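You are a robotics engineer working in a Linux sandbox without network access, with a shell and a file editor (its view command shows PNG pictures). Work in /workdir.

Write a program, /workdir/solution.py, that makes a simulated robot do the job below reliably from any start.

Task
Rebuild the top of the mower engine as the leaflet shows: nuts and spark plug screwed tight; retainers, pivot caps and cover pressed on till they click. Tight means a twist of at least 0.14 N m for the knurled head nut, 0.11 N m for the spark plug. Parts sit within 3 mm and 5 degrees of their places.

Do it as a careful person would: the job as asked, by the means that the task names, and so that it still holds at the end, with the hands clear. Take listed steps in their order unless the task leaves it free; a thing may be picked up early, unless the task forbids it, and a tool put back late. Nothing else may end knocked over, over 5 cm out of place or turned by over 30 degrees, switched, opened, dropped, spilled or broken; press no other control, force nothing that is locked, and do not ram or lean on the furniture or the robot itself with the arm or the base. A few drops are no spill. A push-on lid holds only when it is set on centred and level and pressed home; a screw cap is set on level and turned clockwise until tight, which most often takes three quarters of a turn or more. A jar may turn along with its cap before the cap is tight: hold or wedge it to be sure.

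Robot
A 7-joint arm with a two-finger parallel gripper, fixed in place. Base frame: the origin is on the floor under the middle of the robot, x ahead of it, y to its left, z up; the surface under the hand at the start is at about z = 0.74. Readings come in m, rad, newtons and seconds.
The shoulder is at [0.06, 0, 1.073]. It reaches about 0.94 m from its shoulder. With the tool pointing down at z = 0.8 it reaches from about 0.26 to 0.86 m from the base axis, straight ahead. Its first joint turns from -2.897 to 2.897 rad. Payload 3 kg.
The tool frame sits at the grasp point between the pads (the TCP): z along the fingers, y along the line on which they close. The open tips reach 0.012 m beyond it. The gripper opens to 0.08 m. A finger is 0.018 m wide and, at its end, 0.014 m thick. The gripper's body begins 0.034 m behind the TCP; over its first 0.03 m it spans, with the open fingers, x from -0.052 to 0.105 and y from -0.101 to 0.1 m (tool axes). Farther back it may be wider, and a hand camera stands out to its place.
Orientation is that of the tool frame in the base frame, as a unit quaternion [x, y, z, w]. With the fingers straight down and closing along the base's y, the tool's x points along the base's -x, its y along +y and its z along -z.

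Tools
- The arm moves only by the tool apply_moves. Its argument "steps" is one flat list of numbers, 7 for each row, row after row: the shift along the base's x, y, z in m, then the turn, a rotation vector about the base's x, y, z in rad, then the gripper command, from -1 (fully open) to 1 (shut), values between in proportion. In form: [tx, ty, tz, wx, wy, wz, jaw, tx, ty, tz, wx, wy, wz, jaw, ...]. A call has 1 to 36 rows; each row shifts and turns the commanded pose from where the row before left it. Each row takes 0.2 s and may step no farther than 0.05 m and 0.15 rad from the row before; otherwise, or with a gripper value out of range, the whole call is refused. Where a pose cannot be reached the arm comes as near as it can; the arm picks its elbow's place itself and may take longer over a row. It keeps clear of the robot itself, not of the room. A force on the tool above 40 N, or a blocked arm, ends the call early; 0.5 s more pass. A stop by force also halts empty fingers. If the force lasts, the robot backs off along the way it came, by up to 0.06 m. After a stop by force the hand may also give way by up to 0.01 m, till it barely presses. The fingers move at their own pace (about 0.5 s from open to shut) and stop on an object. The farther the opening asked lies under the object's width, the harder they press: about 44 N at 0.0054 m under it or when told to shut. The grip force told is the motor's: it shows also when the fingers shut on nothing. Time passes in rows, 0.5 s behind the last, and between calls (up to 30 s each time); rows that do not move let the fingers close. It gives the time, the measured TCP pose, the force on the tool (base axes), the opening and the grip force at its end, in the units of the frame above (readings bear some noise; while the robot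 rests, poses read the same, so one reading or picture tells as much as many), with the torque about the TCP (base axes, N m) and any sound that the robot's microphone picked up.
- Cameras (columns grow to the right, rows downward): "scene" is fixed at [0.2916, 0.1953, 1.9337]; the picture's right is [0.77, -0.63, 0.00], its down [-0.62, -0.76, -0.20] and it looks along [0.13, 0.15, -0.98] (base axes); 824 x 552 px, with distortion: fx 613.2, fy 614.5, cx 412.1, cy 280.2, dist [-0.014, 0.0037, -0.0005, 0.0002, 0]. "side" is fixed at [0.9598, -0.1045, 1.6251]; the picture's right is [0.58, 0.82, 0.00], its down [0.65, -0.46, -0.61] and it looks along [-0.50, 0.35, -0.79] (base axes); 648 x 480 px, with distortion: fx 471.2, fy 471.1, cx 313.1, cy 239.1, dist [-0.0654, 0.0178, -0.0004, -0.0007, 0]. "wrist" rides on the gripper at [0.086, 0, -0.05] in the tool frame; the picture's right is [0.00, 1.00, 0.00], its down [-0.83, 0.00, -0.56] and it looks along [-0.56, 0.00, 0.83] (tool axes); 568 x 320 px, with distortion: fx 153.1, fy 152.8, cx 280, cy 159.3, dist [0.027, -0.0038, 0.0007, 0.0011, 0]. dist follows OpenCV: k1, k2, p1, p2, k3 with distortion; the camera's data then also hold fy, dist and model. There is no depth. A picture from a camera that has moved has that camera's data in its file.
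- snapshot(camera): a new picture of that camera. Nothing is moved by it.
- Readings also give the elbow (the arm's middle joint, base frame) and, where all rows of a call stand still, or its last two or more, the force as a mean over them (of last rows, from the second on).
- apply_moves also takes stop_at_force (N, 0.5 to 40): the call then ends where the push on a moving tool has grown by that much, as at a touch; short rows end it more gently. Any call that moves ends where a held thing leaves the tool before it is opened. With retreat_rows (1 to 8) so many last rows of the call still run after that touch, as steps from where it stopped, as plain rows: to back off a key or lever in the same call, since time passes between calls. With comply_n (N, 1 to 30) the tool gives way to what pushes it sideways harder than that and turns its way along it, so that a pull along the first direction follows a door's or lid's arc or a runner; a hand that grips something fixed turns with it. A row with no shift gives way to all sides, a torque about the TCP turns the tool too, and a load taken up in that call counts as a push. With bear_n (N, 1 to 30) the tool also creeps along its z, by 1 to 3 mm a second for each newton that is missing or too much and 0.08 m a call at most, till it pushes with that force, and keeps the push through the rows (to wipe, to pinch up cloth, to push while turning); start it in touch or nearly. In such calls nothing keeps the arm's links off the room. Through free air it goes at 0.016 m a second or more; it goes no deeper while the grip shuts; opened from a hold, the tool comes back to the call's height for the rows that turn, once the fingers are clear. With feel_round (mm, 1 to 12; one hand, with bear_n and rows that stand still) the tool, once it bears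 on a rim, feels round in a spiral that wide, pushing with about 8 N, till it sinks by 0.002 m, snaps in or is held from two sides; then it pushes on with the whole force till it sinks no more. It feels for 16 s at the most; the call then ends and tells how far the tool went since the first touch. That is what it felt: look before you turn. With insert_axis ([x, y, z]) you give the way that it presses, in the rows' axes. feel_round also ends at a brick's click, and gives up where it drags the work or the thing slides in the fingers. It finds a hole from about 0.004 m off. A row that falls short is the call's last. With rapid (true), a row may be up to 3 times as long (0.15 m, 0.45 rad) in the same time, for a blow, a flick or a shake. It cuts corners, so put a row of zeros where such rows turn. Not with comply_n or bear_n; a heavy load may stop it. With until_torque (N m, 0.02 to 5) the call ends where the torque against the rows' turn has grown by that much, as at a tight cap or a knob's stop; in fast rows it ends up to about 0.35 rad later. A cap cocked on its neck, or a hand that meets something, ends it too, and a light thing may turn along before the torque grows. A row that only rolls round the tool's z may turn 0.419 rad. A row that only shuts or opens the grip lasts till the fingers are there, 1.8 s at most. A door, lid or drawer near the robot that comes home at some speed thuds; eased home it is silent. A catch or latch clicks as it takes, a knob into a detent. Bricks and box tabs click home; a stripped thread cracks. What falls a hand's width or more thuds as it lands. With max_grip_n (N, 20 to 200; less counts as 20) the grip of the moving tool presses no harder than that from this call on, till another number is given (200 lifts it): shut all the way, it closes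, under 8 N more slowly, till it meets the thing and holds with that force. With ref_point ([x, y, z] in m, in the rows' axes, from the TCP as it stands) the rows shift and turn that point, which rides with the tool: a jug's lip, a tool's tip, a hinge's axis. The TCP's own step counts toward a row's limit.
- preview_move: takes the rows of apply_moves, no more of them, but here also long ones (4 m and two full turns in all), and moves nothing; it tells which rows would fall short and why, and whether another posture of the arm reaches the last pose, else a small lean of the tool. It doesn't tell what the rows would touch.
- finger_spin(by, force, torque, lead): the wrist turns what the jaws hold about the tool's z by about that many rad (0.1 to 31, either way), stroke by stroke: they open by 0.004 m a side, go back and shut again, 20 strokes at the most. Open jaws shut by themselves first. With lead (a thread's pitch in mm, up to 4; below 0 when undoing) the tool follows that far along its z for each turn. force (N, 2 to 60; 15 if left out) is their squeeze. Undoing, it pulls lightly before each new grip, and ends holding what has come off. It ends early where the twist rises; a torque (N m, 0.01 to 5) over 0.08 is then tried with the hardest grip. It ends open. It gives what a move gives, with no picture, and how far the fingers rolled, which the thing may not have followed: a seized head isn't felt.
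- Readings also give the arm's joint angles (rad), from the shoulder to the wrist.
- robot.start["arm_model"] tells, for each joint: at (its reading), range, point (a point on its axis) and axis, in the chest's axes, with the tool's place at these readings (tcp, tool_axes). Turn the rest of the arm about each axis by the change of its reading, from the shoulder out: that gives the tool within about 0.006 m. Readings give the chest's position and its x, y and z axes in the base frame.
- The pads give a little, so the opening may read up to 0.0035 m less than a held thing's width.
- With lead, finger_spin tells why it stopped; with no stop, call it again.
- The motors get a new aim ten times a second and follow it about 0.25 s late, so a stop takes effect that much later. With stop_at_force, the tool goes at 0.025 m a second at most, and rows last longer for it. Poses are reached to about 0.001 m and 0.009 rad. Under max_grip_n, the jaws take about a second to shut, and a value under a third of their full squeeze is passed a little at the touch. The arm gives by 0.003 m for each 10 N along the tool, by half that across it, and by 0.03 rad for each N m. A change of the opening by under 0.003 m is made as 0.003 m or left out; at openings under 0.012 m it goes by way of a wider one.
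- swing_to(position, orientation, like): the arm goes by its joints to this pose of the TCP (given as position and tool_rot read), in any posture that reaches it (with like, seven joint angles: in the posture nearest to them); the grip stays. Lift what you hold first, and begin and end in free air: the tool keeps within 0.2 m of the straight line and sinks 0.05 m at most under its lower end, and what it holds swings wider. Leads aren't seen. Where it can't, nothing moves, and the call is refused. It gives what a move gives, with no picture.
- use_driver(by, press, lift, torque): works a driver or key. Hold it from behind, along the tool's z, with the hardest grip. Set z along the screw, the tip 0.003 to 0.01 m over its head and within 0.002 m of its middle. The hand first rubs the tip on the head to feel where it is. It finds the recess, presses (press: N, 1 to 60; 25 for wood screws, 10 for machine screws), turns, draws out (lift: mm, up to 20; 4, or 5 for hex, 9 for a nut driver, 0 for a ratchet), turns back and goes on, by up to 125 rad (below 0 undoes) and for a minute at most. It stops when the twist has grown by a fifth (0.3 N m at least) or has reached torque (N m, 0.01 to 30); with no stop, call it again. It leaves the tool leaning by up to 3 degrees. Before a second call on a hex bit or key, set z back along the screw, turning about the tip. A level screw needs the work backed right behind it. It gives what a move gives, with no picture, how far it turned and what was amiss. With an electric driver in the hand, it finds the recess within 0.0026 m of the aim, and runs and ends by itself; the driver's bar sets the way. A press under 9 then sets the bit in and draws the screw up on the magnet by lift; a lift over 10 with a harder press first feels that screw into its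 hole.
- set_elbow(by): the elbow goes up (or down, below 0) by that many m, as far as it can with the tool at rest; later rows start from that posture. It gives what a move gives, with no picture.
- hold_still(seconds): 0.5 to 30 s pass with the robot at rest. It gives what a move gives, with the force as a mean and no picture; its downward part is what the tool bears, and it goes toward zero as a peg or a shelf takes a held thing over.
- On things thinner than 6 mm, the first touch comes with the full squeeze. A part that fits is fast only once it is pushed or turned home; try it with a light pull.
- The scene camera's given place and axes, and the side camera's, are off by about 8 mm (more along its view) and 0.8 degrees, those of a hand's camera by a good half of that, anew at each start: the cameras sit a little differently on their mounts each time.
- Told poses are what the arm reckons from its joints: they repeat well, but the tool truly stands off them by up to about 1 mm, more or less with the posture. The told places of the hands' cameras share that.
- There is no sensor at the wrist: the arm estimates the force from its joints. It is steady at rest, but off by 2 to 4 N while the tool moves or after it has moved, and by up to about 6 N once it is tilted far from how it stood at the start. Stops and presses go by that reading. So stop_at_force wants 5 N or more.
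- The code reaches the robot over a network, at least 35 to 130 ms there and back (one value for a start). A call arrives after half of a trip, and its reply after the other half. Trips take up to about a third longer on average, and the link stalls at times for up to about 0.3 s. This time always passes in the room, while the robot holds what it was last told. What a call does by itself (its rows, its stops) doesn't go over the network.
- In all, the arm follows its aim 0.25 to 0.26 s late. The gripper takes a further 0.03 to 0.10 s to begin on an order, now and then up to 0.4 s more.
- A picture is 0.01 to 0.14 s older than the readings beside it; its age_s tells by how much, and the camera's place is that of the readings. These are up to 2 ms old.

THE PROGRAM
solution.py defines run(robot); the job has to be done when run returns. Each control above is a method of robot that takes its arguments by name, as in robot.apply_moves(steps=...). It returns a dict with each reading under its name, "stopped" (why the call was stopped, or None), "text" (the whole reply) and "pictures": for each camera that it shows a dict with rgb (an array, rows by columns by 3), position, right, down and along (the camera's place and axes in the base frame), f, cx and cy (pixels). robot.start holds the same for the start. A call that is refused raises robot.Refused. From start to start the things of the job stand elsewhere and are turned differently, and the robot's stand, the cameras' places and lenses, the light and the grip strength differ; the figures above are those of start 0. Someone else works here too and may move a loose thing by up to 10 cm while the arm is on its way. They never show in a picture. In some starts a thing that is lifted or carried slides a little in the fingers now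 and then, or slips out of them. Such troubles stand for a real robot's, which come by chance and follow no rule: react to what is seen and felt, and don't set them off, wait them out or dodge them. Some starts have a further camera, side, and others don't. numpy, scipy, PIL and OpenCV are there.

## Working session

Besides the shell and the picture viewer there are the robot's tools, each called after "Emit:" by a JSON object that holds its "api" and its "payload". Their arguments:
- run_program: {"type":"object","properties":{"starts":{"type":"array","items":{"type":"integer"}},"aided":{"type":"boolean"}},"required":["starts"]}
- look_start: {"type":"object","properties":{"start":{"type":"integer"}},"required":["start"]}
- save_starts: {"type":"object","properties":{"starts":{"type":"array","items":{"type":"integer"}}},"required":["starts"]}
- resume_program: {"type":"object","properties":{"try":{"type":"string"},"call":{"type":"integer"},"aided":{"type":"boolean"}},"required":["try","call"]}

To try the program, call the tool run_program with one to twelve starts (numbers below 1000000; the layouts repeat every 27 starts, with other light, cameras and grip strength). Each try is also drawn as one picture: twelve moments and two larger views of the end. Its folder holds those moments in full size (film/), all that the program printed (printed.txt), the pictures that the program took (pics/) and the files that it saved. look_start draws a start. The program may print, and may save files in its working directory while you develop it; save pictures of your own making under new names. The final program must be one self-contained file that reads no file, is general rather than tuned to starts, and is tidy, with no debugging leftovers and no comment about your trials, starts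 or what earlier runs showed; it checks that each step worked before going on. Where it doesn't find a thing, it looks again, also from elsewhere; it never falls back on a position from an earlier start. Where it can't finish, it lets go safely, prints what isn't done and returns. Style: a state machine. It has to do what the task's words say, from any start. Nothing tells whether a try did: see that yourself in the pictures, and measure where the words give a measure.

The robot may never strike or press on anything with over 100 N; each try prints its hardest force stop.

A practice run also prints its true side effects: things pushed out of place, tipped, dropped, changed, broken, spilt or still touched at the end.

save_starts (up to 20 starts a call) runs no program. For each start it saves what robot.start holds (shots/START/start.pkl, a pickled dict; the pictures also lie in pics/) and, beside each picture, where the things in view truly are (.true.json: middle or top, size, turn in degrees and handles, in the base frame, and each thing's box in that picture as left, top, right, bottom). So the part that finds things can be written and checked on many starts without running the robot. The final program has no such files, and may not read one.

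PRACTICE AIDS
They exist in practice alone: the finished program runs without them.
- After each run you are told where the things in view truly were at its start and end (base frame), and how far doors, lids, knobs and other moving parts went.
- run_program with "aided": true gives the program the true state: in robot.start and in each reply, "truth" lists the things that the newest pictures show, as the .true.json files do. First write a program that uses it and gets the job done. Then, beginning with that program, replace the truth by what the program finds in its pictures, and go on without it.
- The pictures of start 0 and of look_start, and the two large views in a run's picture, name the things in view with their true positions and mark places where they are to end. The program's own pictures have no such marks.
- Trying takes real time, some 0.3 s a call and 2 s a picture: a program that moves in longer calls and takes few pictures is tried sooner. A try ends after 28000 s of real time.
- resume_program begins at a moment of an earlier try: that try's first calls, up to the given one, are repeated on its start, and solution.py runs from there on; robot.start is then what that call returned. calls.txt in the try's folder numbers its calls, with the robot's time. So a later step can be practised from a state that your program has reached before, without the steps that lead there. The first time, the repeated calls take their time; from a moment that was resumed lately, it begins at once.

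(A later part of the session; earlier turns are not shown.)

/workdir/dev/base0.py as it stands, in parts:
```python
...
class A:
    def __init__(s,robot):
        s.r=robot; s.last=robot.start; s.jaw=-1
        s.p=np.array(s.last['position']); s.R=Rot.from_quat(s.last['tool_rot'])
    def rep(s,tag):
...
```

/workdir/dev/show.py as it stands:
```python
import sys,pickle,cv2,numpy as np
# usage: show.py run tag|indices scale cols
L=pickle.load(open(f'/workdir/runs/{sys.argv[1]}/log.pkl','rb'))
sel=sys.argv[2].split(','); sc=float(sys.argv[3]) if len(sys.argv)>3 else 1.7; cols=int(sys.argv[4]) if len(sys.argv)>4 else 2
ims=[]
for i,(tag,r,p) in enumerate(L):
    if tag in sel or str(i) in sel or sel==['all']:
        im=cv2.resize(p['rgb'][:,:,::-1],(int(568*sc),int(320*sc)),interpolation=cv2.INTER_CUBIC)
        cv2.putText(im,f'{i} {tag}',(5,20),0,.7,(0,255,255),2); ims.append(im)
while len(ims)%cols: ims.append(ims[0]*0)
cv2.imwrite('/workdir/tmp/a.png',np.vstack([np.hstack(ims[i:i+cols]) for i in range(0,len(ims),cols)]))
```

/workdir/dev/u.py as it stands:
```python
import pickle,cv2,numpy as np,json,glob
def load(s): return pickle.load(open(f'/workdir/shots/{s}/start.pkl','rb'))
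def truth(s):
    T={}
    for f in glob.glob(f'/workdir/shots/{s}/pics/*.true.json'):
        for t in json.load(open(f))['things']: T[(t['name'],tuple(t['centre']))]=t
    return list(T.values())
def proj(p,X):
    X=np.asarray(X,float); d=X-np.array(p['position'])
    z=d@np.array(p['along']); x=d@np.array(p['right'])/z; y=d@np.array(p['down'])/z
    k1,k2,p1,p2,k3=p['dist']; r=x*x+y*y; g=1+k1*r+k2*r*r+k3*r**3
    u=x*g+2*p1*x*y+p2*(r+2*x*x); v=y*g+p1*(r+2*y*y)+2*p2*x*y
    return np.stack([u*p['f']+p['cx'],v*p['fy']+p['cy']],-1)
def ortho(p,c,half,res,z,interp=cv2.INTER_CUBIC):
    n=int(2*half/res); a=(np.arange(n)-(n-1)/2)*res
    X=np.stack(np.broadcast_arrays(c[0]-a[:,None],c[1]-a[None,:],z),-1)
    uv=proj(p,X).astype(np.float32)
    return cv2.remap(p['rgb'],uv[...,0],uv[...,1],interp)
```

```bash
cd /workdir; head -66 runs/006_start3/printed.txt | cut -c1-150; python3 dev/show.py 006_start3 spring,plug,nut,holder,ret 1.1 3
```

```text
move [0.3003, 0.45, 1.1196] [ 0.3  0.  -0.4] [ 1. -2.  0.] None [1.0, 1.2, 0.6] 0.08 2.0 [1.026, -0.147, 0.052, 2.11, 0.007, 1.176, 0.375]
move [0.3005, 0.45, 1.1199] [ 0.5  0.  -0.1] [ 3. -3. -2.] None [1.1, 1.0, 0.8] 0.08 2.7 [1.026, -0.147, 0.052, 2.11, 0.007, 1.175, 0.377]
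move [0.3004, 0.45, 1.1199] [ 0.4  0.  -0.1] [ 3. -3. -2.] None [1.1, 1.1, 0.8] 0.08 3.5 [1.026, -0.147, 0.052, 2.11, 0.007, 1.175, 0.377]
move [0.3004, 0.45, 1.1199] [ 0.4  0.  -0.1] [ 3. -3. -2.] None [1.0, 1.2, 0.8] 0.08 4.2 [1.026, -0.147, 0.052, 2.11, 0.007, 1.175, 0.377]
steps x
move [0.3004, 0.45, 1.1199] [ 0.   0.  -0.1] [ 3. -3. -2.] None [1.0, 1.0, 0.8] 0.08 5.0 [1.026, -0.147, 0.052, 2.11, 0.007, 1.175, 0.377]
move [0.3004, 0.45, 1.1199] [-0.4  0.  -0.1] [ 3. -3. -2.] None [1.1, 1.1, 0.9] 0.08 5.8 [1.026, -0.147, 0.052, 2.11, 0.007, 1.175, 0.377]
move [0.302, 0.4497, 1.12] [ 0.8 -0.3  0. ] [ 3. -3. -2.] None [0.6, 1.4, 0.5] 0.08 6.5 [1.025, -0.145, 0.051, 2.11, 0.007, 1.175, 0.374]
move [0.3019, 0.4498, 1.12] [ 0.3 -0.2  0. ] [ 3. -3. -2.] None [0.7, 1.5, 0.6] 0.08 7.3 [1.025, -0.145, 0.051, 2.11, 0.007, 1.175, 0.374]
move [0.3019, 0.4498, 1.12] [-0.1 -0.2  0. ] [ 3. -3. -2.] None [0.7, 1.5, 0.5] 0.08 8.1 [1.025, -0.145, 0.051, 2.11, 0.007, 1.175, 0.374]
move [0.303, 0.45, 1.1198] [ 0.6  0.  -0.2] [ 1. -2. -2.] None [0.9, 1.4, 0.5] 0.08 8.8 [1.023, -0.143, 0.051, 2.107, 0.007, 1.176, 0.372]
move [0.3029, 0.45, 1.1199] [ 0.9  0.  -0.1] [ 3. -3. -2.] None [0.8, 1.3, 0.6] 0.08 9.6 [1.023, -0.143, 0.051, 2.107, 0.007, 1.176, 0.374]
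move [0.3018, 0.4498, 1.12] [ 0.2 -0.2  0. ] [ 3. -3. -2.] None [1.7, 1.3, 0.8] 0.08 10.3 [1.025, -0.147, 0.051, 2.11, 0.007, 1.175, 0.374]
move [0.3019, 0.4498, 1.1199] [ 0.7 -0.2 -0.1] [ 3. -3. -2.] None [1.7, 1.4, 0.8] 0.08 11.1 [1.025, -0.145, 0.051, 2.11, 0.007, 1.175, 0.374]
move [0.3006, 0.4503, 1.1198] [-0.2  0.3 -0.2] [ 3. -3. -2.] None [1.7, 1.1, 1.1] 0.08 11.9 [1.025, -0.147, 0.052, 2.11, 0.007, 1.175, 0.377]
move [0.3007, 0.4503, 1.1199] [ 0.3  0.3 -0.1] [ 3. -3. -2.] None [1.7, 1.1, 1.0] 0.08 12.6 [1.025, -0.147, 0.052, 2.11, 0.007, 1.175, 0.375]
move [0.3007, 0.4503, 1.1198] [ 0.7  0.3 -0.2] [ 3. -3. -2.] None [1.8, 1.0, 1.1] 0.08 13.4 [1.025, -0.147, 0.052, 2.11, 0.007, 1.175, 0.375]
steps z
move [0.3007, 0.4503, 1.1198] [0.7 0.3 0.2] [ 3. -3. -2.] None [1.8, 1.1, 1.1] 0.08 14.2 [1.025, -0.147, 0.052, 2.11, 0.007, 1.175, 0.375]
move [0.3008, 0.4501, 1.119] [ 0.8  0.1 -0.2] [ 1. -2. -2.] None [2.0, 1.0, 1.0] 0.08 14.9 [1.025, -0.147, 0.052, 2.112, 0.007, 1.173, 0.375]
move [0.3008, 0.4501, 1.119] [0.8 0.1 0.2] [ 3. -3. -2.] None [1.9, 1.1, 1.0] 0.08 15.7 [1.025, -0.147, 0.052, 2.112, 0.007, 1.173, 0.375]
move [0.3007, 0.4501, 1.1179] [ 0.7  0.1 -0.5] [ 3. -3. -2.] None [1.8, 1.0, 0.6] 0.08 16.4 [1.025, -0.145, 0.052, 2.114, 0.007, 1.171, 0.375]
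move [0.3007, 0.4501, 1.118] [ 0.7  0.1 -0. ] [ 3. -3. -2.] None [1.8, 1.0, 0.6] 0.08 17.2 [1.025, -0.145, 0.052, 2.114, 0.007, 1.171, 0.375]
move [0.3007, 0.4501, 1.118] [0.7 0.1 0.4] [ 3. -3. -2.] None [1.8, 1.1, 0.6] 0.08 18.0 [1.025, -0.145, 0.052, 2.114, 0.007, 1.171, 0.375]
steps rz
move [0.3007, 0.4501, 1.118] [0.7 0.1 0.4] [ 3. -3. -6.] None [1.8, 1.1, 0.6] 0.08 18.7 [1.025, -0.145, 0.052, 2.114, 0.007, 1.171, 0.375]
move [0.3007, 0.4501, 1.1175] [ 0.7  0.1 -0.1] [ 1. -2. -1.] None [1.4, 1.6, 0.9] 0.08 19.5 [1.025, -0.145, 0.052, 2.115, 0.007, 1.169, 0.367]
move [0.3007, 0.4501, 1.1176] [ 0.7  0.1 -0. ] [ 3. -3. -5.] None [1.5, 1.7, 0.9] 0.08 20.4 [1.025, -0.145, 0.052, 2.115, 0.007, 1.169, 0.367]
move [0.3007, 0.4501, 1.1176] [ 0.7  0.1 -0. ] [ 3. -3. -1.] None [1.9, 1.5, 0.3] 0.08 21.1 [1.025, -0.145, 0.052, 2.115, 0.007, 1.169, 0.358]
move [0.3007, 0.4501, 1.1176] [ 0.7  0.1 -0. ] [ 3. -3. -5.] None [1.8, 1.6, 0.4] 0.08 21.9 [1.025, -0.145, 0.052, 2.115, 0.007, 1.169, 0.358]
move [0.3007, 0.4501, 1.1176] [ 0.7  0.1 -0. ] [ 3. -1. -0.] None [1.5, 1.8, -0.2] 0.08 22.6 [1.026, -0.145, 0.052, 2.115, 0.007, 1.169, 0.349]
steps rx
move [0.3007, 0.4501, 1.1176] [ 0.7  0.1 -0. ] [-1. -1. -0.] None [1.5, 1.7, -0.1] 0.08 23.4 [1.026, -0.145, 0.052, 2.115, 0.007, 1.169, 0.349]
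move [0.3008, 0.45, 1.1175] [ 0.8  0.  -0.1] [ 2.  2. -0.] None [0.7, 1.7, -0.3] 0.08 24.2 [1.025, -0.148, 0.051, 2.119, 0.014, 1.162, 0.344]
move [0.3007, 0.45, 1.1176] [ 0.7  0.  -0. ] [-2.  2. -0.] None [0.6, 1.7, -0.5] 0.08 24.9 [1.025, -0.148, 0.051, 2.119, 0.014, 1.162, 0.344]
move [0.3009, 0.4499, 1.1174] [ 0.9 -0.1 -0.2] [ 1.  6. -0.] None [0.4, 1.4, 0.0] 0.08 25.7 [1.025, -0.152, 0.049, 2.124, 0.023, 1.157, 0.339]
move [0.3007, 0.4499, 1.1175] [ 0.7 -0.1 -0.1] [ 0. -3. -0.] None [0.2, 1.8, -0.4] 0.08 26.5 [1.025, -0.155, 0.051, 2.129, 0.017, 1.148, 0.342]
move [0.3007, 0.4498, 1.1175] [ 0.7 -0.2 -0.1] [-4. -3. -0.] None [0.1, 1.7, -0.2] 0.08 27.2 [1.025, -0.155, 0.051, 2.131, 0.017, 1.147, 0.342]
move [0.4994, 0.4407, 0.9994] [ 0.5  0.  -0.6] [ 5.  2. -1.] None [0.5, 0.6, -0.3] 0.08 30.2 [0.925, 0.293, -0.15, 1.873, 0.058, 0.979, 1.548]
move [0.5054, 0.4558, 0.9998] [ 0.4  0.8 -0.2] [ 2.  6. -2.] None [0.3, 0.2, 0.2] 0.08 32.2 [0.833, 0.335, -0.04, 1.805, 0.021, 1.005, 0.784]
move [0.4995, 0.4696, 0.9993] [ 0.6  0.3 -0.7] [2. 1. 1.] None [0.8, 1.6, 0.7] 0.08 34.3 [0.749, 0.353, 0.077, 1.78, -0.03, 1.011, 0.037]
move [0.4854, 0.4756, 0.9997] [ 1.   0.6 -0.3] [ 1.  1. -1.] None [0.0, 1.6, -0.4] 0.08 36.3 [0.665, 0.342, 0.195, 1.803, -0.077, 1.005, -0.709]
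move [0.4702, 0.4685, 0.9991] [-0.1 -0.  -0.9] [-3. -1.  1.] None [1.4, 1.3, -1.0] 0.08 38.3 [0.569, 0.305, 0.309, 1.868, -0.113, 0.986, -1.475]
move [0.4652, 0.4547, 0.9999] [ 0.2  0.9 -0.1] [ 2. -4. -0.] None [1.2, 0.6, -0.1] 0.08 40.4 [0.506, 0.265, 0.36, 1.929, -0.113, 0.962, -2.279]
move [0.4705, 0.4419, 0.9997] [ 0.   0.7 -0.3] [ 5. -2. -0.] None [0.2, 1.8, -0.6] 0.08 42.2 [0.407, 0.257, 0.44, 1.953, -0.133, 0.955, -2.988]
move [0.4635, 0.435, 1.0303] [0.3 0.6 0.3] [ 0. -2. -4.] None [-0.3, -0.4, 0.2] 0.08 43.8 [0.374, 0.026, 0.443, 2.344, -0.148, 0.278, -2.953]
move [0.4635, 0.4759, 1.0297] [ 0.6  0.6 -0.3] [ 3. -2.  1.] None [1.5, 1.2, -0.1] 0.08 46.8 [0.658, 0.337, 0.387, 1.768, -0.654, 1.246, -1.094]
move [0.5068, 0.4771, 1.0299] [ 0.9  0.6 -0.1] [-4.  5. -2.] None [1.3, 3.2, 0.2] 0.08 50.1 [0.705, 0.813, 0.208, 0.923, -0.115, 1.923, 0.077]
move [0.5066, 0.4339, 1.0298] [ 0.7  0.4 -0.2] [3. 3. 0.] None [0.3, 0.7, -0.1] 0.08 53.3 [0.559, 0.304, 0.091, 1.801, 0.52, 1.161, 1.204]
move [0.4241, 0.5201, 0.9998] [ 1.8  0.5 -0.2] [ 4. -6. -2.] None [1.6, 0.8, 0.5] 0.08 55.6 [1.023, 0.379, 0.028, 1.737, -0.382, 1.148, 2.033]
move [0.4232, 0.3904, 0.9998] [ 0.9 -0.  -0.2] [ 3.  0. -3.] None [-0.4, 0.7, -0.7] 0.08 58.8 [0.808, -0.068, 0.012, 2.477, -0.017, 0.38, 0.04]
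move [0.553, 0.3934, 0.9993] [ 1.6 -0.8 -0.7] [2. 1. 1.] None [-1.7, 1.6, 0.2] 0.08 62.0 [0.667, 0.367, -0.094, 1.761, 0.415, 1.14, -2.021]
move [0.2511, 0.5002, 1.0501] [1.1 0.2 0.1] [-2. -1.  1.] None [1.3, 0.3, 0.3] 0.08 64.7 [1.059, -0.014, 0.147, 2.142, 0.002, 1.016, 0.003]
move [0.1895, 0.5229, 0.8494] [ 2.1  0.7 -0.6] [ 3.  5. -1.] None [0.1, 1.0, 0.8] 0.08 67.8 [1.285, 0.339, 0.042, 2.265, -0.016, 0.538, 1.738]
move [0.1896, 0.5387, 0.8494] [ 2.2  0.9 -0.6] [ 2. -2. -1.] None [0.5, 0.9, 0.5] 0.08 69.8 [1.148, 0.377, 0.18, 2.208, -0.124, 0.562, 1.021]
move [0.1774, 0.5491, 0.8493] [ 1.2  0.5 -0.7] [-2. -1.  1.] None [0.7, 0.9, -0.4] 0.08 71.8 [1.025, 0.41, 0.326, 2.175, -0.236, 0.588, 0.323]
move [0.1621, 0.5486, 0.8501] [1.4 0.4 0.1] [-2.  4. -0.] None [-0.1, 1.1, -0.6] 0.08 73.9 [0.916, 0.426, 0.457, 2.182, -0.321, 0.602, -0.393]
move [0.1516, 0.5369, 0.8494] [ 1.4  0.2 -0.6] [ 1. -4. -2.] None [0.6, 1.8, -0.3] 0.08 75.9 [0.771, 0.433, 0.609, 2.225, -0.447, 0.599, -1.086]
move [0.1526, 0.5222, 0.8502] [1.5 1.1 0.2] [ 2. -1.  1.] None [1.4, 0.7, -0.1] 0.08 77.9 [0.592, 0.454, 0.77, 2.267, -0.564, 0.611, -1.815]
move [0.1625, 0.5128, 0.8497] [ 1.5  1.1 -0.3] [ 6. -1.  1.] None [-0.2, 0.6, -0.2] 0.08 79.8 [0.435, 0.503, 0.899, 2.285, -0.684, 0.639, -2.456]
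move [0.1586, 0.503, 0.8698] [ 1.6  0.5 -0.2] [-1. -0. -1.] None [-0.4, 0.9, -0.2] 0.08 81.4 [0.798, 0.279, 0.429, 2.402, -1.707, 0.127, -1.442]
move [0.1419, 0.5398, 0.8697] [ 1.2 -0.2 -0.3] [ 2.  1. -0.] None [0.9, 0.4, -0.1] 0.08 84.5 [1.042, 0.447, 0.524, 2.077, -0.831, 1.037, -0.688]
move [0.1817, 0.5587, 0.8696] [ 1.8  0.7 -0.4] [-5. -0.  4.] None [0.6, 2.1, -0.1] 0.08 87.7 [1.007, 0.656, 0.391, 1.669, -0.152, 1.363, 0.248]
move [0.2008, 0.5241, 0.8696] [ 2.4  0.1 -0.4] [-0.  2. -4.] None [0.4, 2.6, -0.5] 0.08 90.5 [0.846, 0.379, 0.358, 2.168, 0.527, 0.785, 0.983]
move [0.1524, 0.6005, 0.9497] [ 2.4  0.5 -0.3] [-4.  2.  1.] None [0.4, 0.7, -0.2] 0.08 93.6 [1.018, 0.346, 0.426, 1.969, -0.183, 0.867, 0.339]
move [0.327, 0.6311, 0.86] [2.  0.1 0. ] [-2.  3. -2.] None [0.0, 1.7, -0.1] 0.08 95.5 [0.932, 0.693, 0.278, 1.646, -0.237, 0.84, 0.11]
```

View /workdir/tmp/a.png

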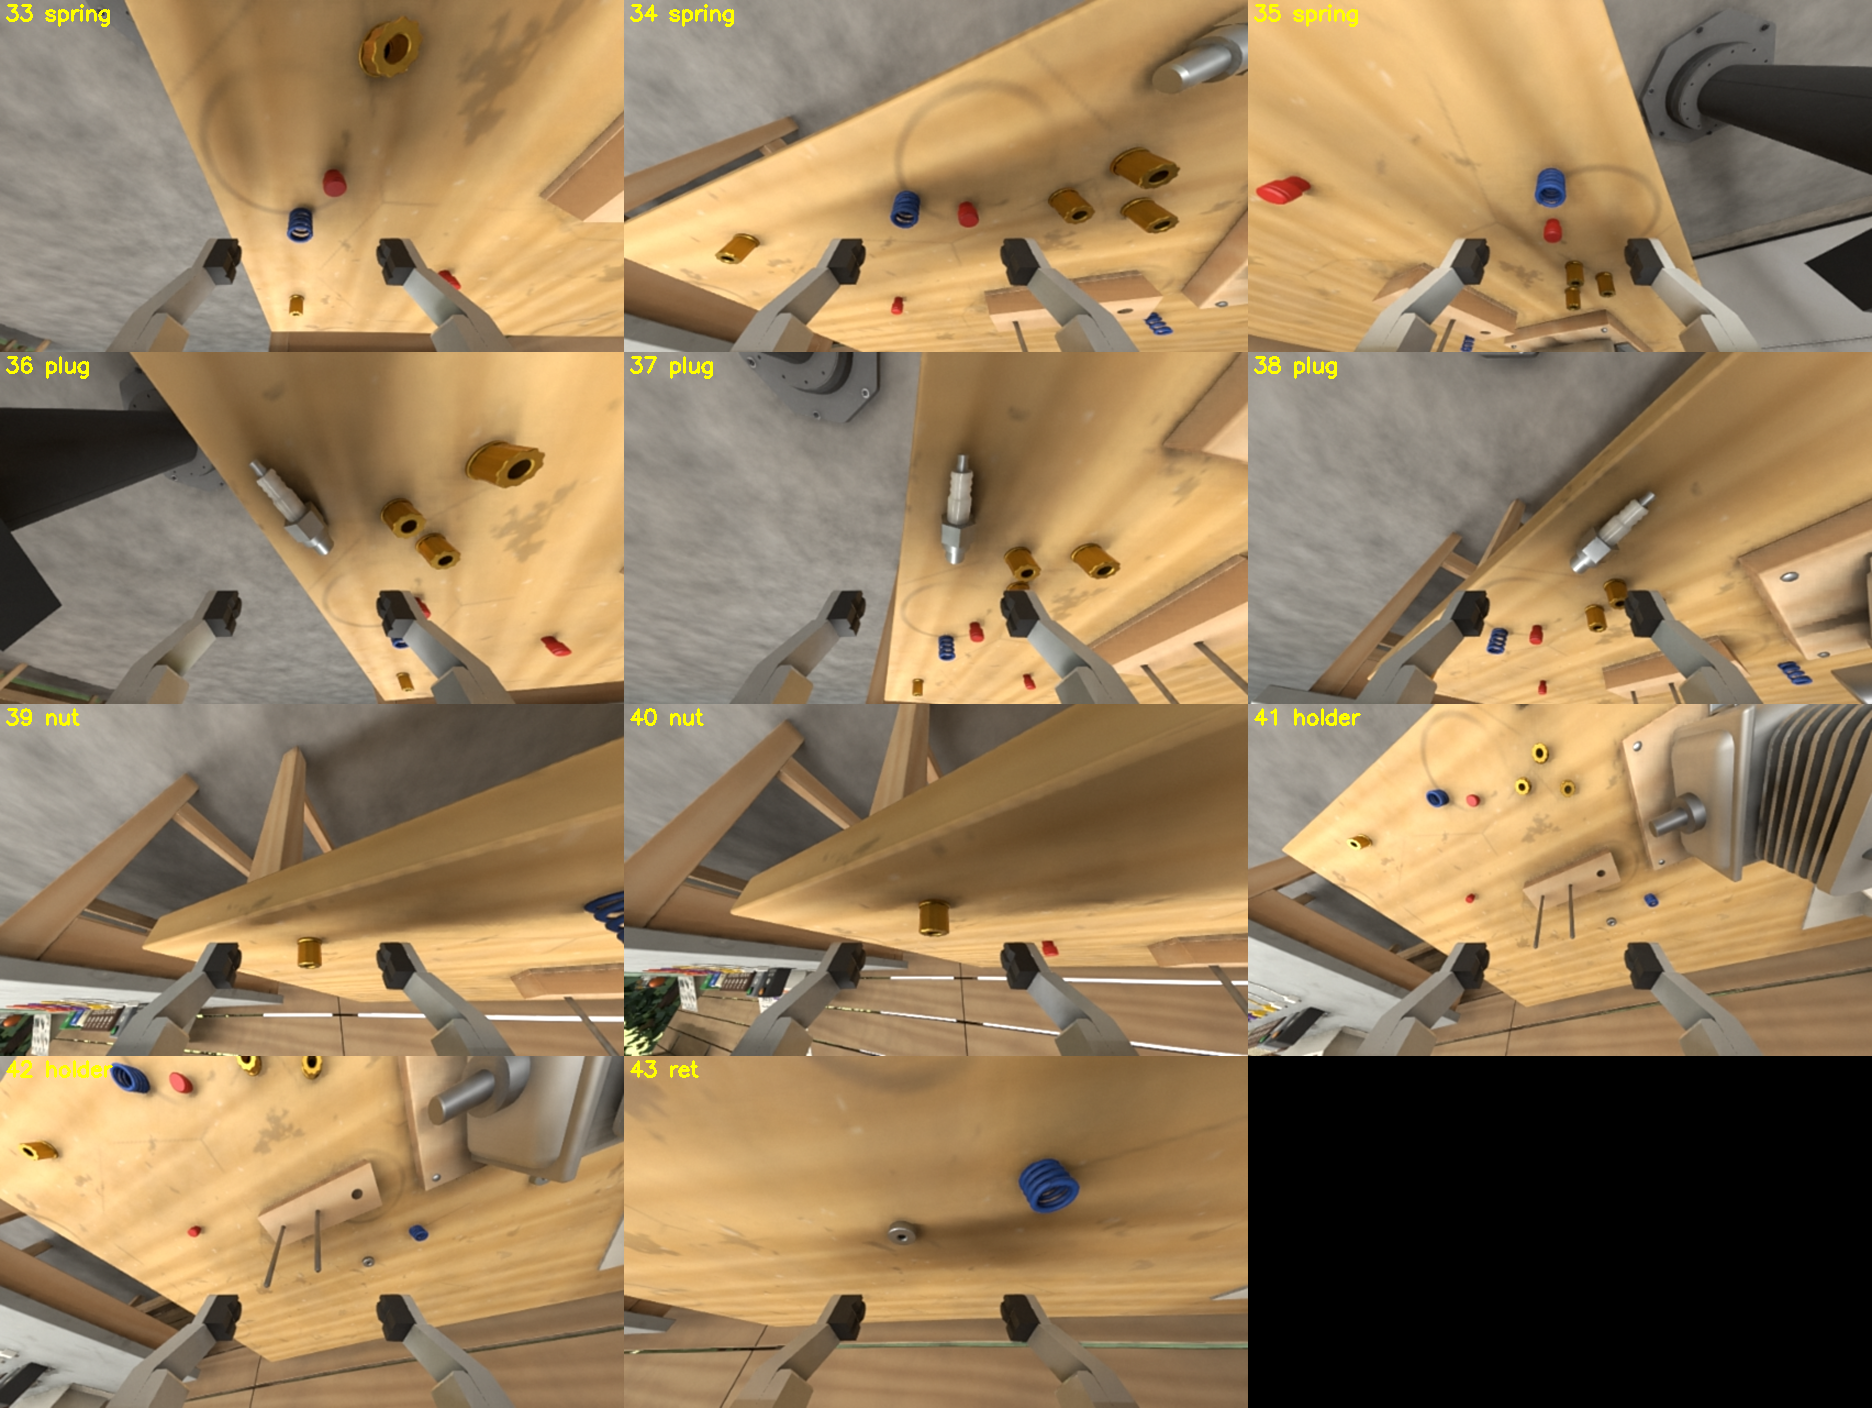

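```bash
cd /workdir; cat >> dev/u.py <<'E'
from scipy.spatial.transform import Rotation as Rot
def log(run): return pickle.load(open(f'/workdir/runs/{run}/log.pkl','rb'))
def axes(p):
    M=np.stack([p['right'],p['down'],p['along']],1); U,_,V=np.linalg.svd(M); return U@V
def corrected(p,h):
    M=axes(p); q=dict(p); q['position']=np.array(p['position'])+M@h[:3]; M=M@Rot.from_rotvec(h[3:6]).as_matrix()
    q['right'],q['down'],q['along']=M.T; return q
def undist(p,uv):
    K=np.array([[p['f'],0,p['cx']],[0,p['fy'],p['cy']],[0,0,1]])
    return cv2.undistortPointsIter(np.asarray(uv,float).reshape(-1,1,2),K,np.array(p['dist'],float),None,None,(3,30,1e-9)).reshape(-1,2)
def hit(p,uv,z):
    d=np.c_[undist(p,uv),np.ones(len(np.reshape(uv,(-1,2))))]@axes(p).T
    return p['position']+d*((z-p['position'][2])/d[:,2])[:,None]
def patch(p,c,yaw,half,res,z,interp=cv2.INTER_CUBIC):
    n=int(2*half/res); a=(np.arange(n)-(n-1)/2)*res
    u,v=np.meshgrid(a,-a); C,S=np.cos(yaw),np.sin(yaw)
    X=np.stack(np.broadcast_arrays(c[0]+C*u-S*v,c[1]+S*u+C*v,z),-1)
    uv=proj(p,X).astype(np.float32)
    return cv2.remap(p['rgb'],uv[...,0],uv[...,1],interp)
def grid(ims,cols,name='/workdir/tmp/a.png'):
    ims=list(ims)
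    while len(ims)%cols: ims.append(ims[0]*0)
    cv2.imwrite(name,np.vstack([np.hstack(ims[i:i+cols]) for i in range(0,len(ims),cols)])[:,:,::-1])
E
cat > tmp/m.py <<'E'
import sys; sys.path.insert(0,'dev')
from u import *
L=log('006_start3')
for i in (0,5,9):
    tag,r,p=L[i]; R=Rot.from_quat(r['tool_rot']).as_matrix()
    print(R.T@(p['position']-r['position']),(R.T@axes(p)).round(4).tolist())
B=[p for t,r,p in L if t=='block']
for z in (.89,.9,.905,.91,.915,.92,.93):
    ims=np.array([patch(p,(.485,.455),np.radians(-47),.045,.001,z).mean(2) for p in B[:7]])
    ims/=ims.mean((1,2),keepdims=True); print(z,ims.std(0).mean())
grid([patch(p,(.485,.455),np.radians(-47),.085,.0004,.91) for p in (B[i] for i in (0,2,4,6,7,8,9,12))],4)
E
python3 tmp/m.py
```

```text
[ 0.08695576 -0.00054881 -0.05014613] [[0.0023, -0.8269, -0.5624], [1.0, 0.0017, 0.0016], [-0.0004, -0.5624, 0.8269]]
[ 0.08551586  0.00045011 -0.05015462] [[-0.0002, -0.8269, -0.5623], [1.0, 0.0001, -0.0005], [0.0005, -0.5623, 0.8269]]
[ 0.08647704  0.00061723 -0.04991342] [[0.0009, -0.8263, -0.5632], [1.0, 0.0016, -0.0008], [0.0016, -0.5632, 0.8263]]
0.89 0.16939730513337234
0.9 0.14729203728484955
0.905 0.1309016599566336
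0.91 0.1311775065792141
0.915 0.14830776376719387
0.92 0.16021115187537968
0.93 0.17618632778362797
```

View /workdir/tmp/a.png

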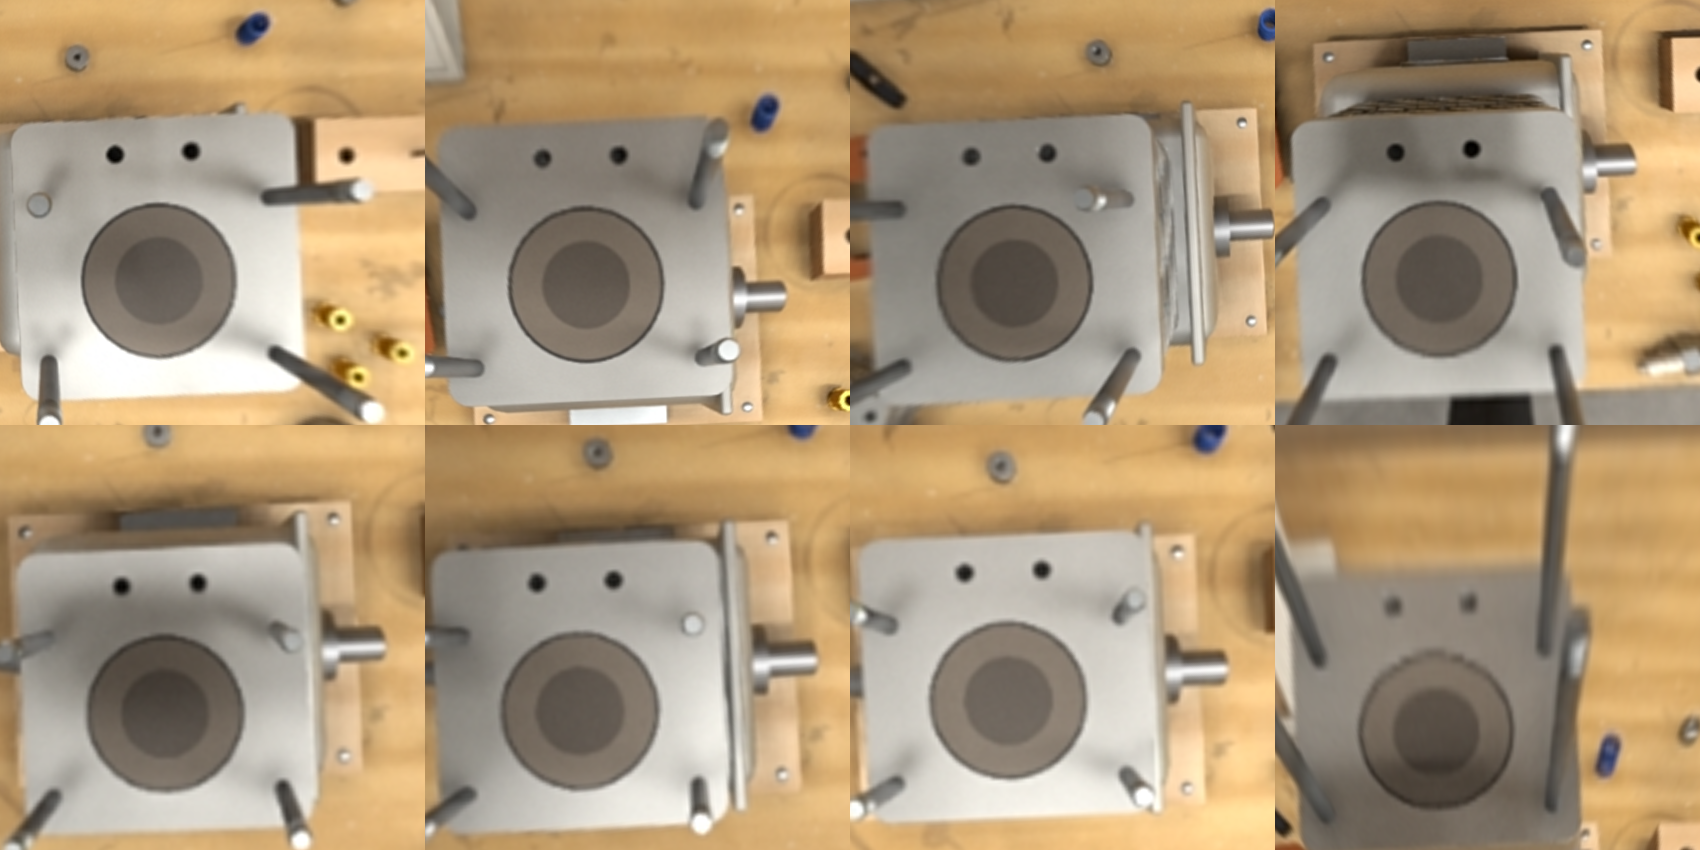

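```bash
cd /workdir; cat > dev/fit.py <<'E'
from u import *
from scipy.optimize import least_squares
def circle(cx,cy,z,r,n,sign,a0=0,a1=2*np.pi):
    a=a0+(np.arange(n)+.5)/n*(a1-a0); N=np.stack([np.cos(a),np.sin(a),0*a],1)
    return np.c_[np.array([cx,cy,z])+r*N,N,np.cross([0,0,1],N),np.full(n,sign)]
def line(a,b,N,n,sign):
    a=np.array(a,float);b=np.array(b,float); t=(np.arange(n)+.5)/n
    return np.c_[a+t[:,None]*(b-a),np.tile(N,(n,1)),np.tile((b-a)/np.linalg.norm(b-a),(n,1)),np.full(n,sign)]
def rect(x0,x1,y0,y1,z,c,n,sign):
    return np.vstack([line((x0+c,y0,z),(x1-c,y0,z),(0,-1,0),n,sign),line((x0+c,y1,z),(x1-c,y1,z),(0,1,0),n,sign),line((x0,y0+c,z),(x0,y1-c,z),(-1,0,0),n,sign),line((x1,y0+c,z),(x1,y1-c,z),(1,0,0),n,sign)])
def side(cx,cy,r,z0,z1,eye,n,sign,r1=None):
    r1=r if r1 is None else r1
    d=eye[:2]-[cx,cy]; L=np.hypot(*d); a=np.arctan2(d[1],d[0]); out=[]
    for s in (-1,1):
        b=a+s*np.arccos(min(r/L,.99)); N=np.array([np.cos(b),np.sin(b),0])
        out.append(line(np.array([cx,cy,z0])+r*N,np.array([cx,cy,z1])+r1*N,N,n,sign))
    return np.vstack(out)
def world(C,pose):
    R=Rot.from_euler('z',pose[3]).as_matrix()
    return C[:,:3]@R.T+pose[:3],C[:,3:6]@R.T,C[:,6:9]@R.T
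def local(X,pose): return (X-pose[:3])@Rot.from_euler('z',pose[3]).as_matrix()
def search(p,X,N,T,sign,reach):
    uv=proj(p,X); t=proj(p,X+T*1e-4)-uv; n=np.stack([-t[:,1],t[:,0]],1); n/=np.linalg.norm(n,axis=1)[:,None]+1e-12
    n*=np.sign(((proj(p,X+N*1e-4)-uv)*n).sum(1))[:,None]
    s=np.arange(-reach-1.5,reach+1.51,.25)
    q=(uv[:,None]+s[None,:,None]*n[:,None]).astype(np.float32)
    pr=cv2.remap(p['rgb'].astype(np.float32),q[...,0],q[...,1],cv2.INTER_CUBIC)
    from scipy.ndimage import gaussian_filter1d
    g=gaussian_filter1d(pr,1.6,axis=1,order=1)*4
    sc=np.where(sign[:,None]==0,np.linalg.norm(g,axis=2)/1.73,g.mean(2)*sign[:,None])[:,5:-5]; s=s[5:-5]
    k=sc.argmax(1); ok=(k>0)&(k<len(s)-1); k=k.clip(1,len(s)-2); i=np.arange(len(k))
    a,b,c=sc[i,k-1],sc[i,k],sc[i,k+1]; d=s[k]+.25*(.5*(a-c)/np.minimum(a-2*b+c,-1e-6)).clip(-1,1)
    ok&=(b>3)&(uv[:,0]>4)&(uv[:,0]<p['rgb'].shape[1]-5)&(uv[:,1]>4)&(uv[:,1]<p['rgb'].shape[0]-5)&((X-p['position'])@p['along']>.02)
    return uv+n*d[:,None],n,ok*np.minimum(b/12,1)
def fit(views,model,P,free,h=None,hfree=False,nuis=(.0003,.0005),reaches=(5,3,2,1.5,1.5),verbose=True):
    P=dict(P); h=np.zeros(6) if h is None else np.array(h,float); nv=len(views); D=np.zeros((nv,6))
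    def unpack(x):
        Q=dict(P); Q.update(zip(free,x[:len(free)])); return Q,x[len(free):len(free)+6],x[len(free)+6:].reshape(nv,6)
    def geo(Q,p):
        pose=np.array([Q['x'],Q['y'],Q['z'],Q['yaw']]); C=model(Q,local(p['position'],pose)); return (*world(C,pose),C[:,9])
    x=np.r_[[P[k] for k in free],h,D.ravel()]; h0=h.copy()
    for reach in reaches:
        Q,h,D=unpack(x); obs=[]
        for v,d in zip(views,D):
            p=corrected(v,h+d); obs.append(search(p,*geo(Q,p),reach))
        def rv(x,i):
            Q,h,D=unpack(x); p=corrected(views[i],h+D[i]); e,n,w=obs[i]
            return ((proj(p,geo(Q,p)[0])-e)*n).sum(1)
        for it in range(4):
            H=np.zeros((len(x),)*2); g=np.zeros(len(x)); rs=[]
            for i in range(nv):
                r=rv(x,i); rs.append(r); idx=list(range(len(free)+6)); J=[]
                for j in idx:
                    y=x.copy(); y[j]+=1e-6; J.append((rv(y,i)-r)/1e-6)
                J=np.array(J+J[-6:]).T; idx+=list(range(len(free)+6+6*i,len(free)+12+6*i))
                w=obs[i][2]/(1+(r/(.15*reach))**2)**2/.3**2
                H[np.ix_(idx,idx)]+=J.T@(J*w[:,None]); g[idx]+=J.T@(w*r)
            sig=np.r_[np.full(len(free),.05),np.full(6,.01 if hfree else 1e-8),np.tile(np.repeat(nuis,3),nv)]
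            x0=np.r_[x[:len(free)],h0,np.zeros(6*nv)]
            H+=np.diag(1/sig**2); x=x-np.linalg.solve(H,g+(x-x0)/sig**2)
    Q,h,D=unpack(x); sd=np.sqrt(np.diag(np.linalg.inv(H)))
    if verbose:
        print({k:(round(Q[k]*1000,2),round(s*1000,2)) if k!='yaw' else round(np.degrees(Q[k]),2) for k,s in zip(free,sd)}.__repr__().replace('np.float64',''))
        print('h',(h*1000).round(2),(sd[len(free):len(free)+6]*1000).round(2))
        print('med res',[round(float(np.median(abs(r[o[2]>0]))),2) for r,o in zip(rs,obs)])
    return Q,h,D
def overlay(views,model,Q,h,D,half=.07,size=460,c=(0,0,0)):
    ims=[]; pose=np.array([Q['x'],Q['y'],Q['z'],Q['yaw']])
    for v,d in zip(views,D):
        p=corrected(v,h+d); cw=world(np.r_[c,np.zeros(6)][None],pose)[0][0]
        eye=cw-p['position']; dist=np.linalg.norm(eye); az=eye/dist; ax=np.cross(az,[0,0,1.]); ax/=np.linalg.norm(ax); ay=np.cross(az,ax)
        a=(np.arange(size)-(size-1)/2)*2*half/size; u,w=np.meshgrid(a,a)
        uv=proj(p,cw+u[...,None]*ax+w[...,None]*ay).astype(np.float32)
        im=cv2.remap(p['rgb'],uv[...,0],uv[...,1],cv2.INTER_CUBIC)
        if model:
            X=world(model(Q,local(p['position'],pose)),pose)[0]-p['position']
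            for q in np.stack([X@ax,X@ay],1)/(X@az)[:,None]*dist*size/2/half+(size-1)/2: cv2.circle(im,tuple(int(t*16) for t in q),12,(255,0,0),-1,cv2.LINE_AA,4)
        ims.append(im)
    return ims
E
cat > tmp/m.py <<'E'
import sys; sys.path.insert(0,'dev')
from fit import *
np.set_printoptions(suppress=True,linewidth=150)
L=log('006_start3')
B=[p for t,r,p in L if t=='block'][:11]
c=hit(B[0],proj(B[0],np.array([.485,.455,.91])+Rot.from_euler('z',-47,degrees=True).apply([(159-212)*.0004,(212-280)*.0004,0])),.907)[0];print(c)
def block(Q,eye):
    return np.vstack([circle(0,0,0,Q['R'],60,1),circle(0,0,0,Q['r'],30,1),circle(-Q['hx'],Q['hy'],0,Q['hr'],14,1),circle(Q['hx'],Q['hy'],0,Q['hr'],14,1),rect(Q['x0'],Q['x1'],Q['y0'],Q['y1'],0,.012,14,0)])
P=dict(x=c[0],y=c[1],z=.907,yaw=np.radians(-44.5),R=.0315,r=.0175,hx=.0155,hy=.051,hr=.0037,x0=-.058,x1=.058,y0=-.046,y1=.065)
Q,h,D=fit(B,block,P,list(P),hfree=True)
print((D*1000).round(2))
pickle.dump((Q,h,D),open('tmp/block.pkl','wb'))
def studs(Q,eye):
    return np.vstack([block(Q,eye)]+[side(s*Q['sx'],Q[y],Q['sr'],.004,.03,eye,8,0) for s in(-1,1) for y in('sy0','sy1')]+[circle(s*Q['sx'],Q[y],Q['sz'],Q['tr'],12,0) for s in(-1,1) for y in('sy0','sy1')])
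Q.update(sx=.046,sy0=-.033,sy1=.033,sr=.0035,sz=.05,tr=.003)
for sz in (.044,.05):
  Q['sz']=sz
  Q2,h,D=fit(B,studs,Q,list(Q),h=h,hfree=True)
grid(overlay(B[:8],studs,Q2,h,D,c=(0,0,.02)),4)
E
python3 tmp/m.py
```

```text
[0.45090464 0.45086804 0.907     ]
{'x': ((449.21), (0.21)), 'y': ((450.57), (0.14)), 'z': ((899.67), (0.66)), 'yaw': (-44.74), 'R': ((32.98), (0.18)), 'r': ((18.46), (0.1)), 'hx': ((16.03), (0.09)), 'hy': ((53.95), (0.29)), 'hr': ((3.51), (0.03)), 'x0': ((-59.99), (0.33)), 'x1': ((59.97), (0.33)), 'y0': ((-48.94), (0.27)), 'y1': ((68.96), (0.38))}
h [ 0.91 -2.84  1.18  4.2  -9.6   0.72] [0.28 0.34 0.64 1.09 1.58 2.71]
med res [0.09, 0.08, 0.08, 0.08, 0.07, 0.08, 0.07, 0.09, 0.08, 0.07, 0.07]
[[ 0.13  0.23 -0.1  -0.11  0.02  0.17]
 [ 0.07  0.05 -0.07 -0.03  0.02  0.07]
 [-0.01 -0.02 -0.1  -0.04  0.01 -0.02]
 [-0.02 -0.04  0.06 -0.   -0.01 -0.05]
 [ 0.1  -0.17  0.04  0.12  0.06 -0.07]
 [-0.17 -0.    0.02  0.02 -0.08 -0.04]
 [-0.14 -0.05  0.14  0.06 -0.04  0.  ]
 [-0.14  0.05 -0.1  -0.06 -0.12  0.02]
 [ 0.07 -0.05  0.17  0.04  0.03 -0.03]
 [-0.03 -0.14 -0.02  0.07 -0.01 -0.06]
 [ 0.15  0.13 -0.04 -0.07  0.09  0.01]]
{'x': ((449.16), (0.2)), 'y': ((450.64), (0.13)), 'z': ((899.52), (0.63)), 'yaw': (-44.81), 'R': ((33.01), (0.17)), 'r': ((18.48), (0.1)), 'hx': ((16.06), (0.09)), 'hy': ((54.0), (0.27)), 'hr': ((3.52), (0.03)), 'x0': ((-60.03), (0.31)), 'x1': ((60.05), (0.31)), 'y0': ((-48.99), (0.25)), 'y1': ((69.04), (0.35)), 'sx': ((48.08), (0.24)), 'sy0': ((-33.05), (0.17)), 'sy1': ((33.06), (0.17)), 'sr': ((3.65), (0.02)), 'sz': ((43.87), (0.23)), 'tr': ((2.98), (0.02))}
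h [ 0.75 -2.96  1.14  3.83 -9.07  3.15] [0.19 0.26 0.61 0.64 1.09 1.98]
med res [0.11, 0.11, 0.1, 0.12, 0.09, 0.09, 0.08, 0.12, 0.12, 0.09, 0.1]
{'x': ((449.15), (0.2)), 'y': ((450.64), (0.13)), 'z': ((899.51), (0.63)), 'yaw': (-44.82), 'R': ((33.02), (0.17)), 'r': ((18.48), (0.1)), 'hx': ((16.06), (0.09)), 'hy': ((54.01), (0.27)), 'hr': ((3.52), (0.03)), 'x0': ((-60.04), (0.31)), 'x1': ((60.06), (0.31)), 'y0': ((-49.0), (0.25)), 'y1': ((69.04), (0.35)), 'sx': ((48.09), (0.24)), 'sy0': ((-33.06), (0.17)), 'sy1': ((33.06), (0.17)), 'sr': ((3.65), (0.02)), 'sz': ((43.89), (0.23)), 'tr': ((2.98), (0.02))}
h [ 0.78 -2.95  1.12  3.86 -9.2   3.28] [0.19 0.26 0.61 0.64 1.08 1.97]
med res [0.11, 0.1, 0.1, 0.11, 0.1, 0.09, 0.08, 0.12, 0.12, 0.09, 0.1]
```

View /workdir/tmp/a.png

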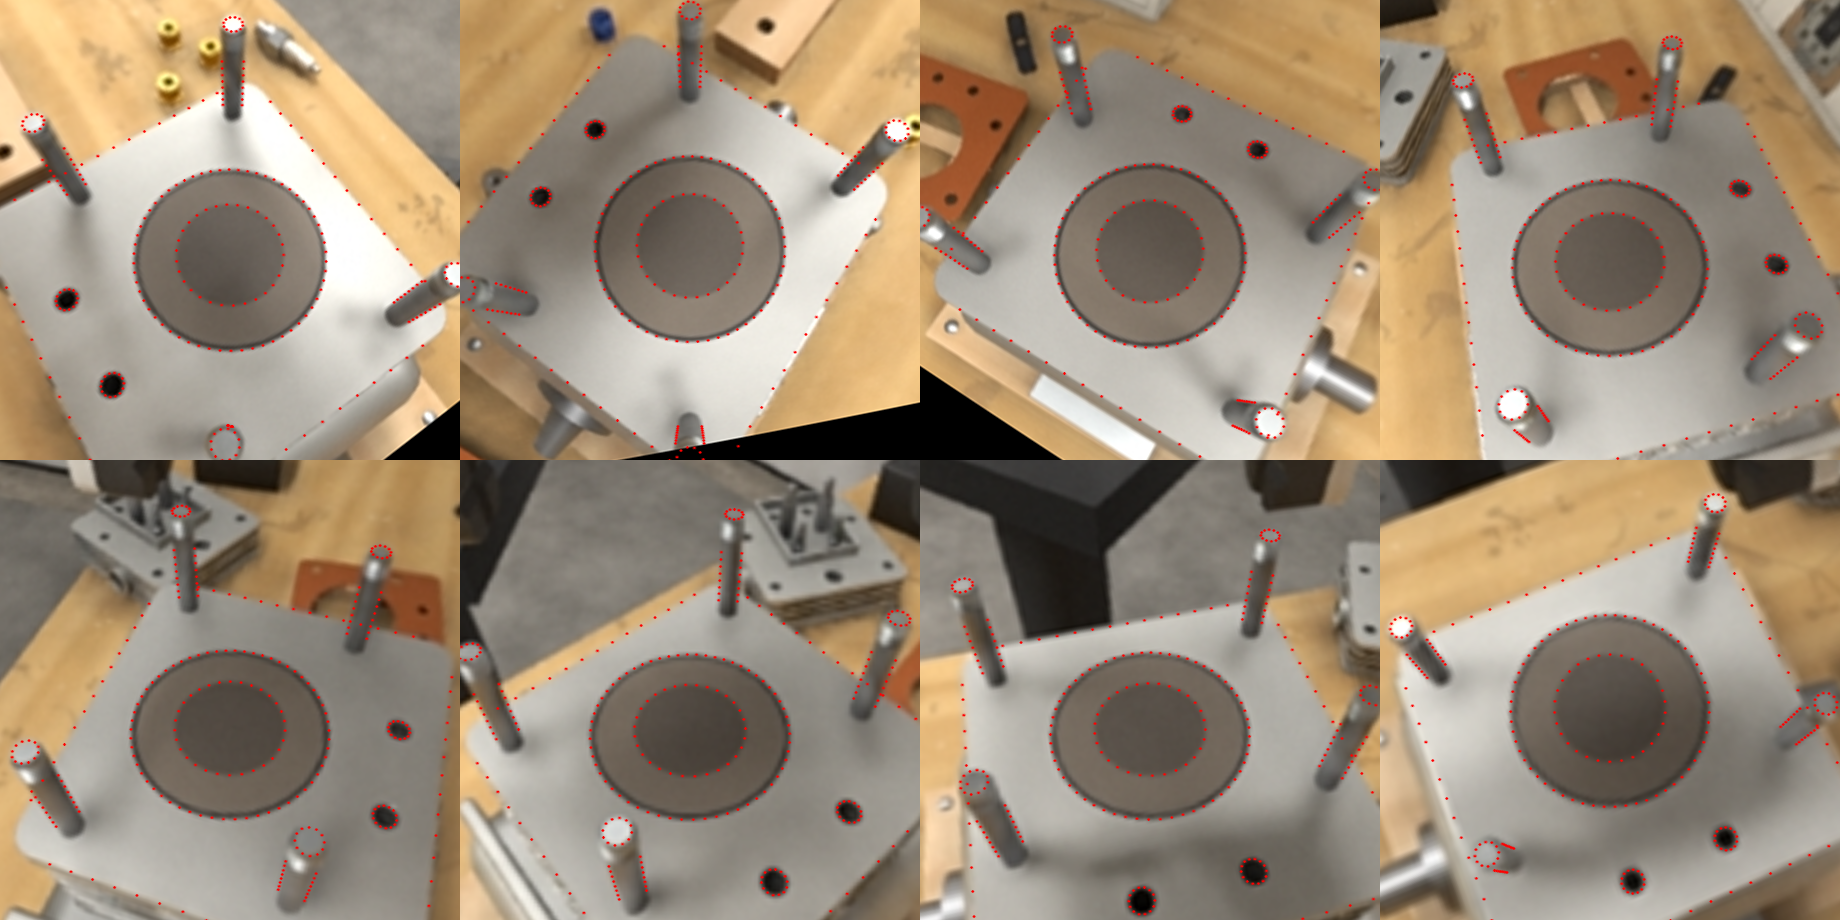

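```bash
cd /workdir; cat > tmp/m.py <<'E'
import sys; sys.path.insert(0,'dev')
from fit import *
np.set_printoptions(suppress=True,linewidth=150)
L=log('006_start3'); Q,h,D=pickle.load(open('tmp/block.pkl','rb'))
H=[p for t,r,p in L if t=='head']
yaw=np.radians(110); c=np.array([.169,.53])-.01*np.array([-np.sin(yaw),np.cos(yaw)])
def head(Q,eye):
    return np.vstack([circle(s*Q['sx'],t*Q['sy'],0,Q['sr'],14,1) for s in(-1,1) for t in(-1,1)]+[circle(s*Q['hx'],Q['hy'],0,Q['hr'],14,1) for s in(-1,1)]+[circle(0,Q['py'],0,Q['pr'],16,1),rect(Q['x0'],Q['x1'],Q['y0'],Q['y1'],0,.012,14,0)])
P=dict(x=c[0],y=c[1],z=.77,yaw=yaw,sx=.048,sy=.033,sr=.005,hx=.016,hy=.054,hr=.0045,py=-.033,pr=.0065,x0=-.06,x1=.06,y0=-.049,y1=.069)
Q,h,D=fit(H,head,P,list(P),h=h,nuis=(.0005,.001))
print((D*1000).round(2))
pickle.dump((Q,h,D),open('tmp/head.pkl','wb'))
k=[0,1,3,4,8,9]
grid(overlay([H[i] for i in k],head,Q,h,D[k],c=(0,.015,.015),size=640,half=.065),3)
E
python3 tmp/m.py
```

```text
{'x': ((177.36), (0.16)), 'y': ((533.24), (0.16)), 'z': ((773.98), (0.4)), 'yaw': (110.43), 'sx': ((48.03), (0.12)), 'sy': ((33.0), (0.09)), 'sr': ((4.32), (0.02)), 'hx': ((16.05), (0.05)), 'hy': ((53.98), (0.14)), 'hr': ((4.27), (0.03)), 'py': ((-33.99), (0.1)), 'pr': ((7.18), (0.03)), 'x0': ((-60.07), (0.16)), 'x1': ((60.07), (0.16)), 'y0': ((-48.98), (0.13)), 'y1': ((66.98), (0.2))}
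h [ 0.91 -2.84  1.18  4.2  -9.6   0.72] [0. 0. 0. 0. 0. 0.]
med res [0.11, 0.11, 0.12, 0.09, 0.1, 0.12, 0.13, 0.07, 0.07, 0.09, 0.08]
[[ 0.28 -0.02 -0.06 -0.08  0.32  0.32]
 [-0.05 -0.03  0.04 -0.21  0.08  0.26]
 [-0.05  0.02  0.1  -0.02  0.29  0.51]
 [ 0.03  0.11  0.14 -0.04  0.02  0.35]
 [-0.14 -0.01 -0.12 -0.12  0.32 -0.14]
 [-0.08 -0.13 -0.2  -0.18  0.25 -0.36]
 [ 0.07  0.03 -0.2  -0.04  0.19  0.17]
 [-0.12  0.35  0.01 -0.25 -0.09 -0.17]
 [ 0.17  0.07  0.1   0.02  0.11 -0.17]
 [-0.1  -0.36  0.06  0.28 -0.17  0.02]
 [ 0.02 -0.02  0.07 -0.02 -0.    0.18]]
```

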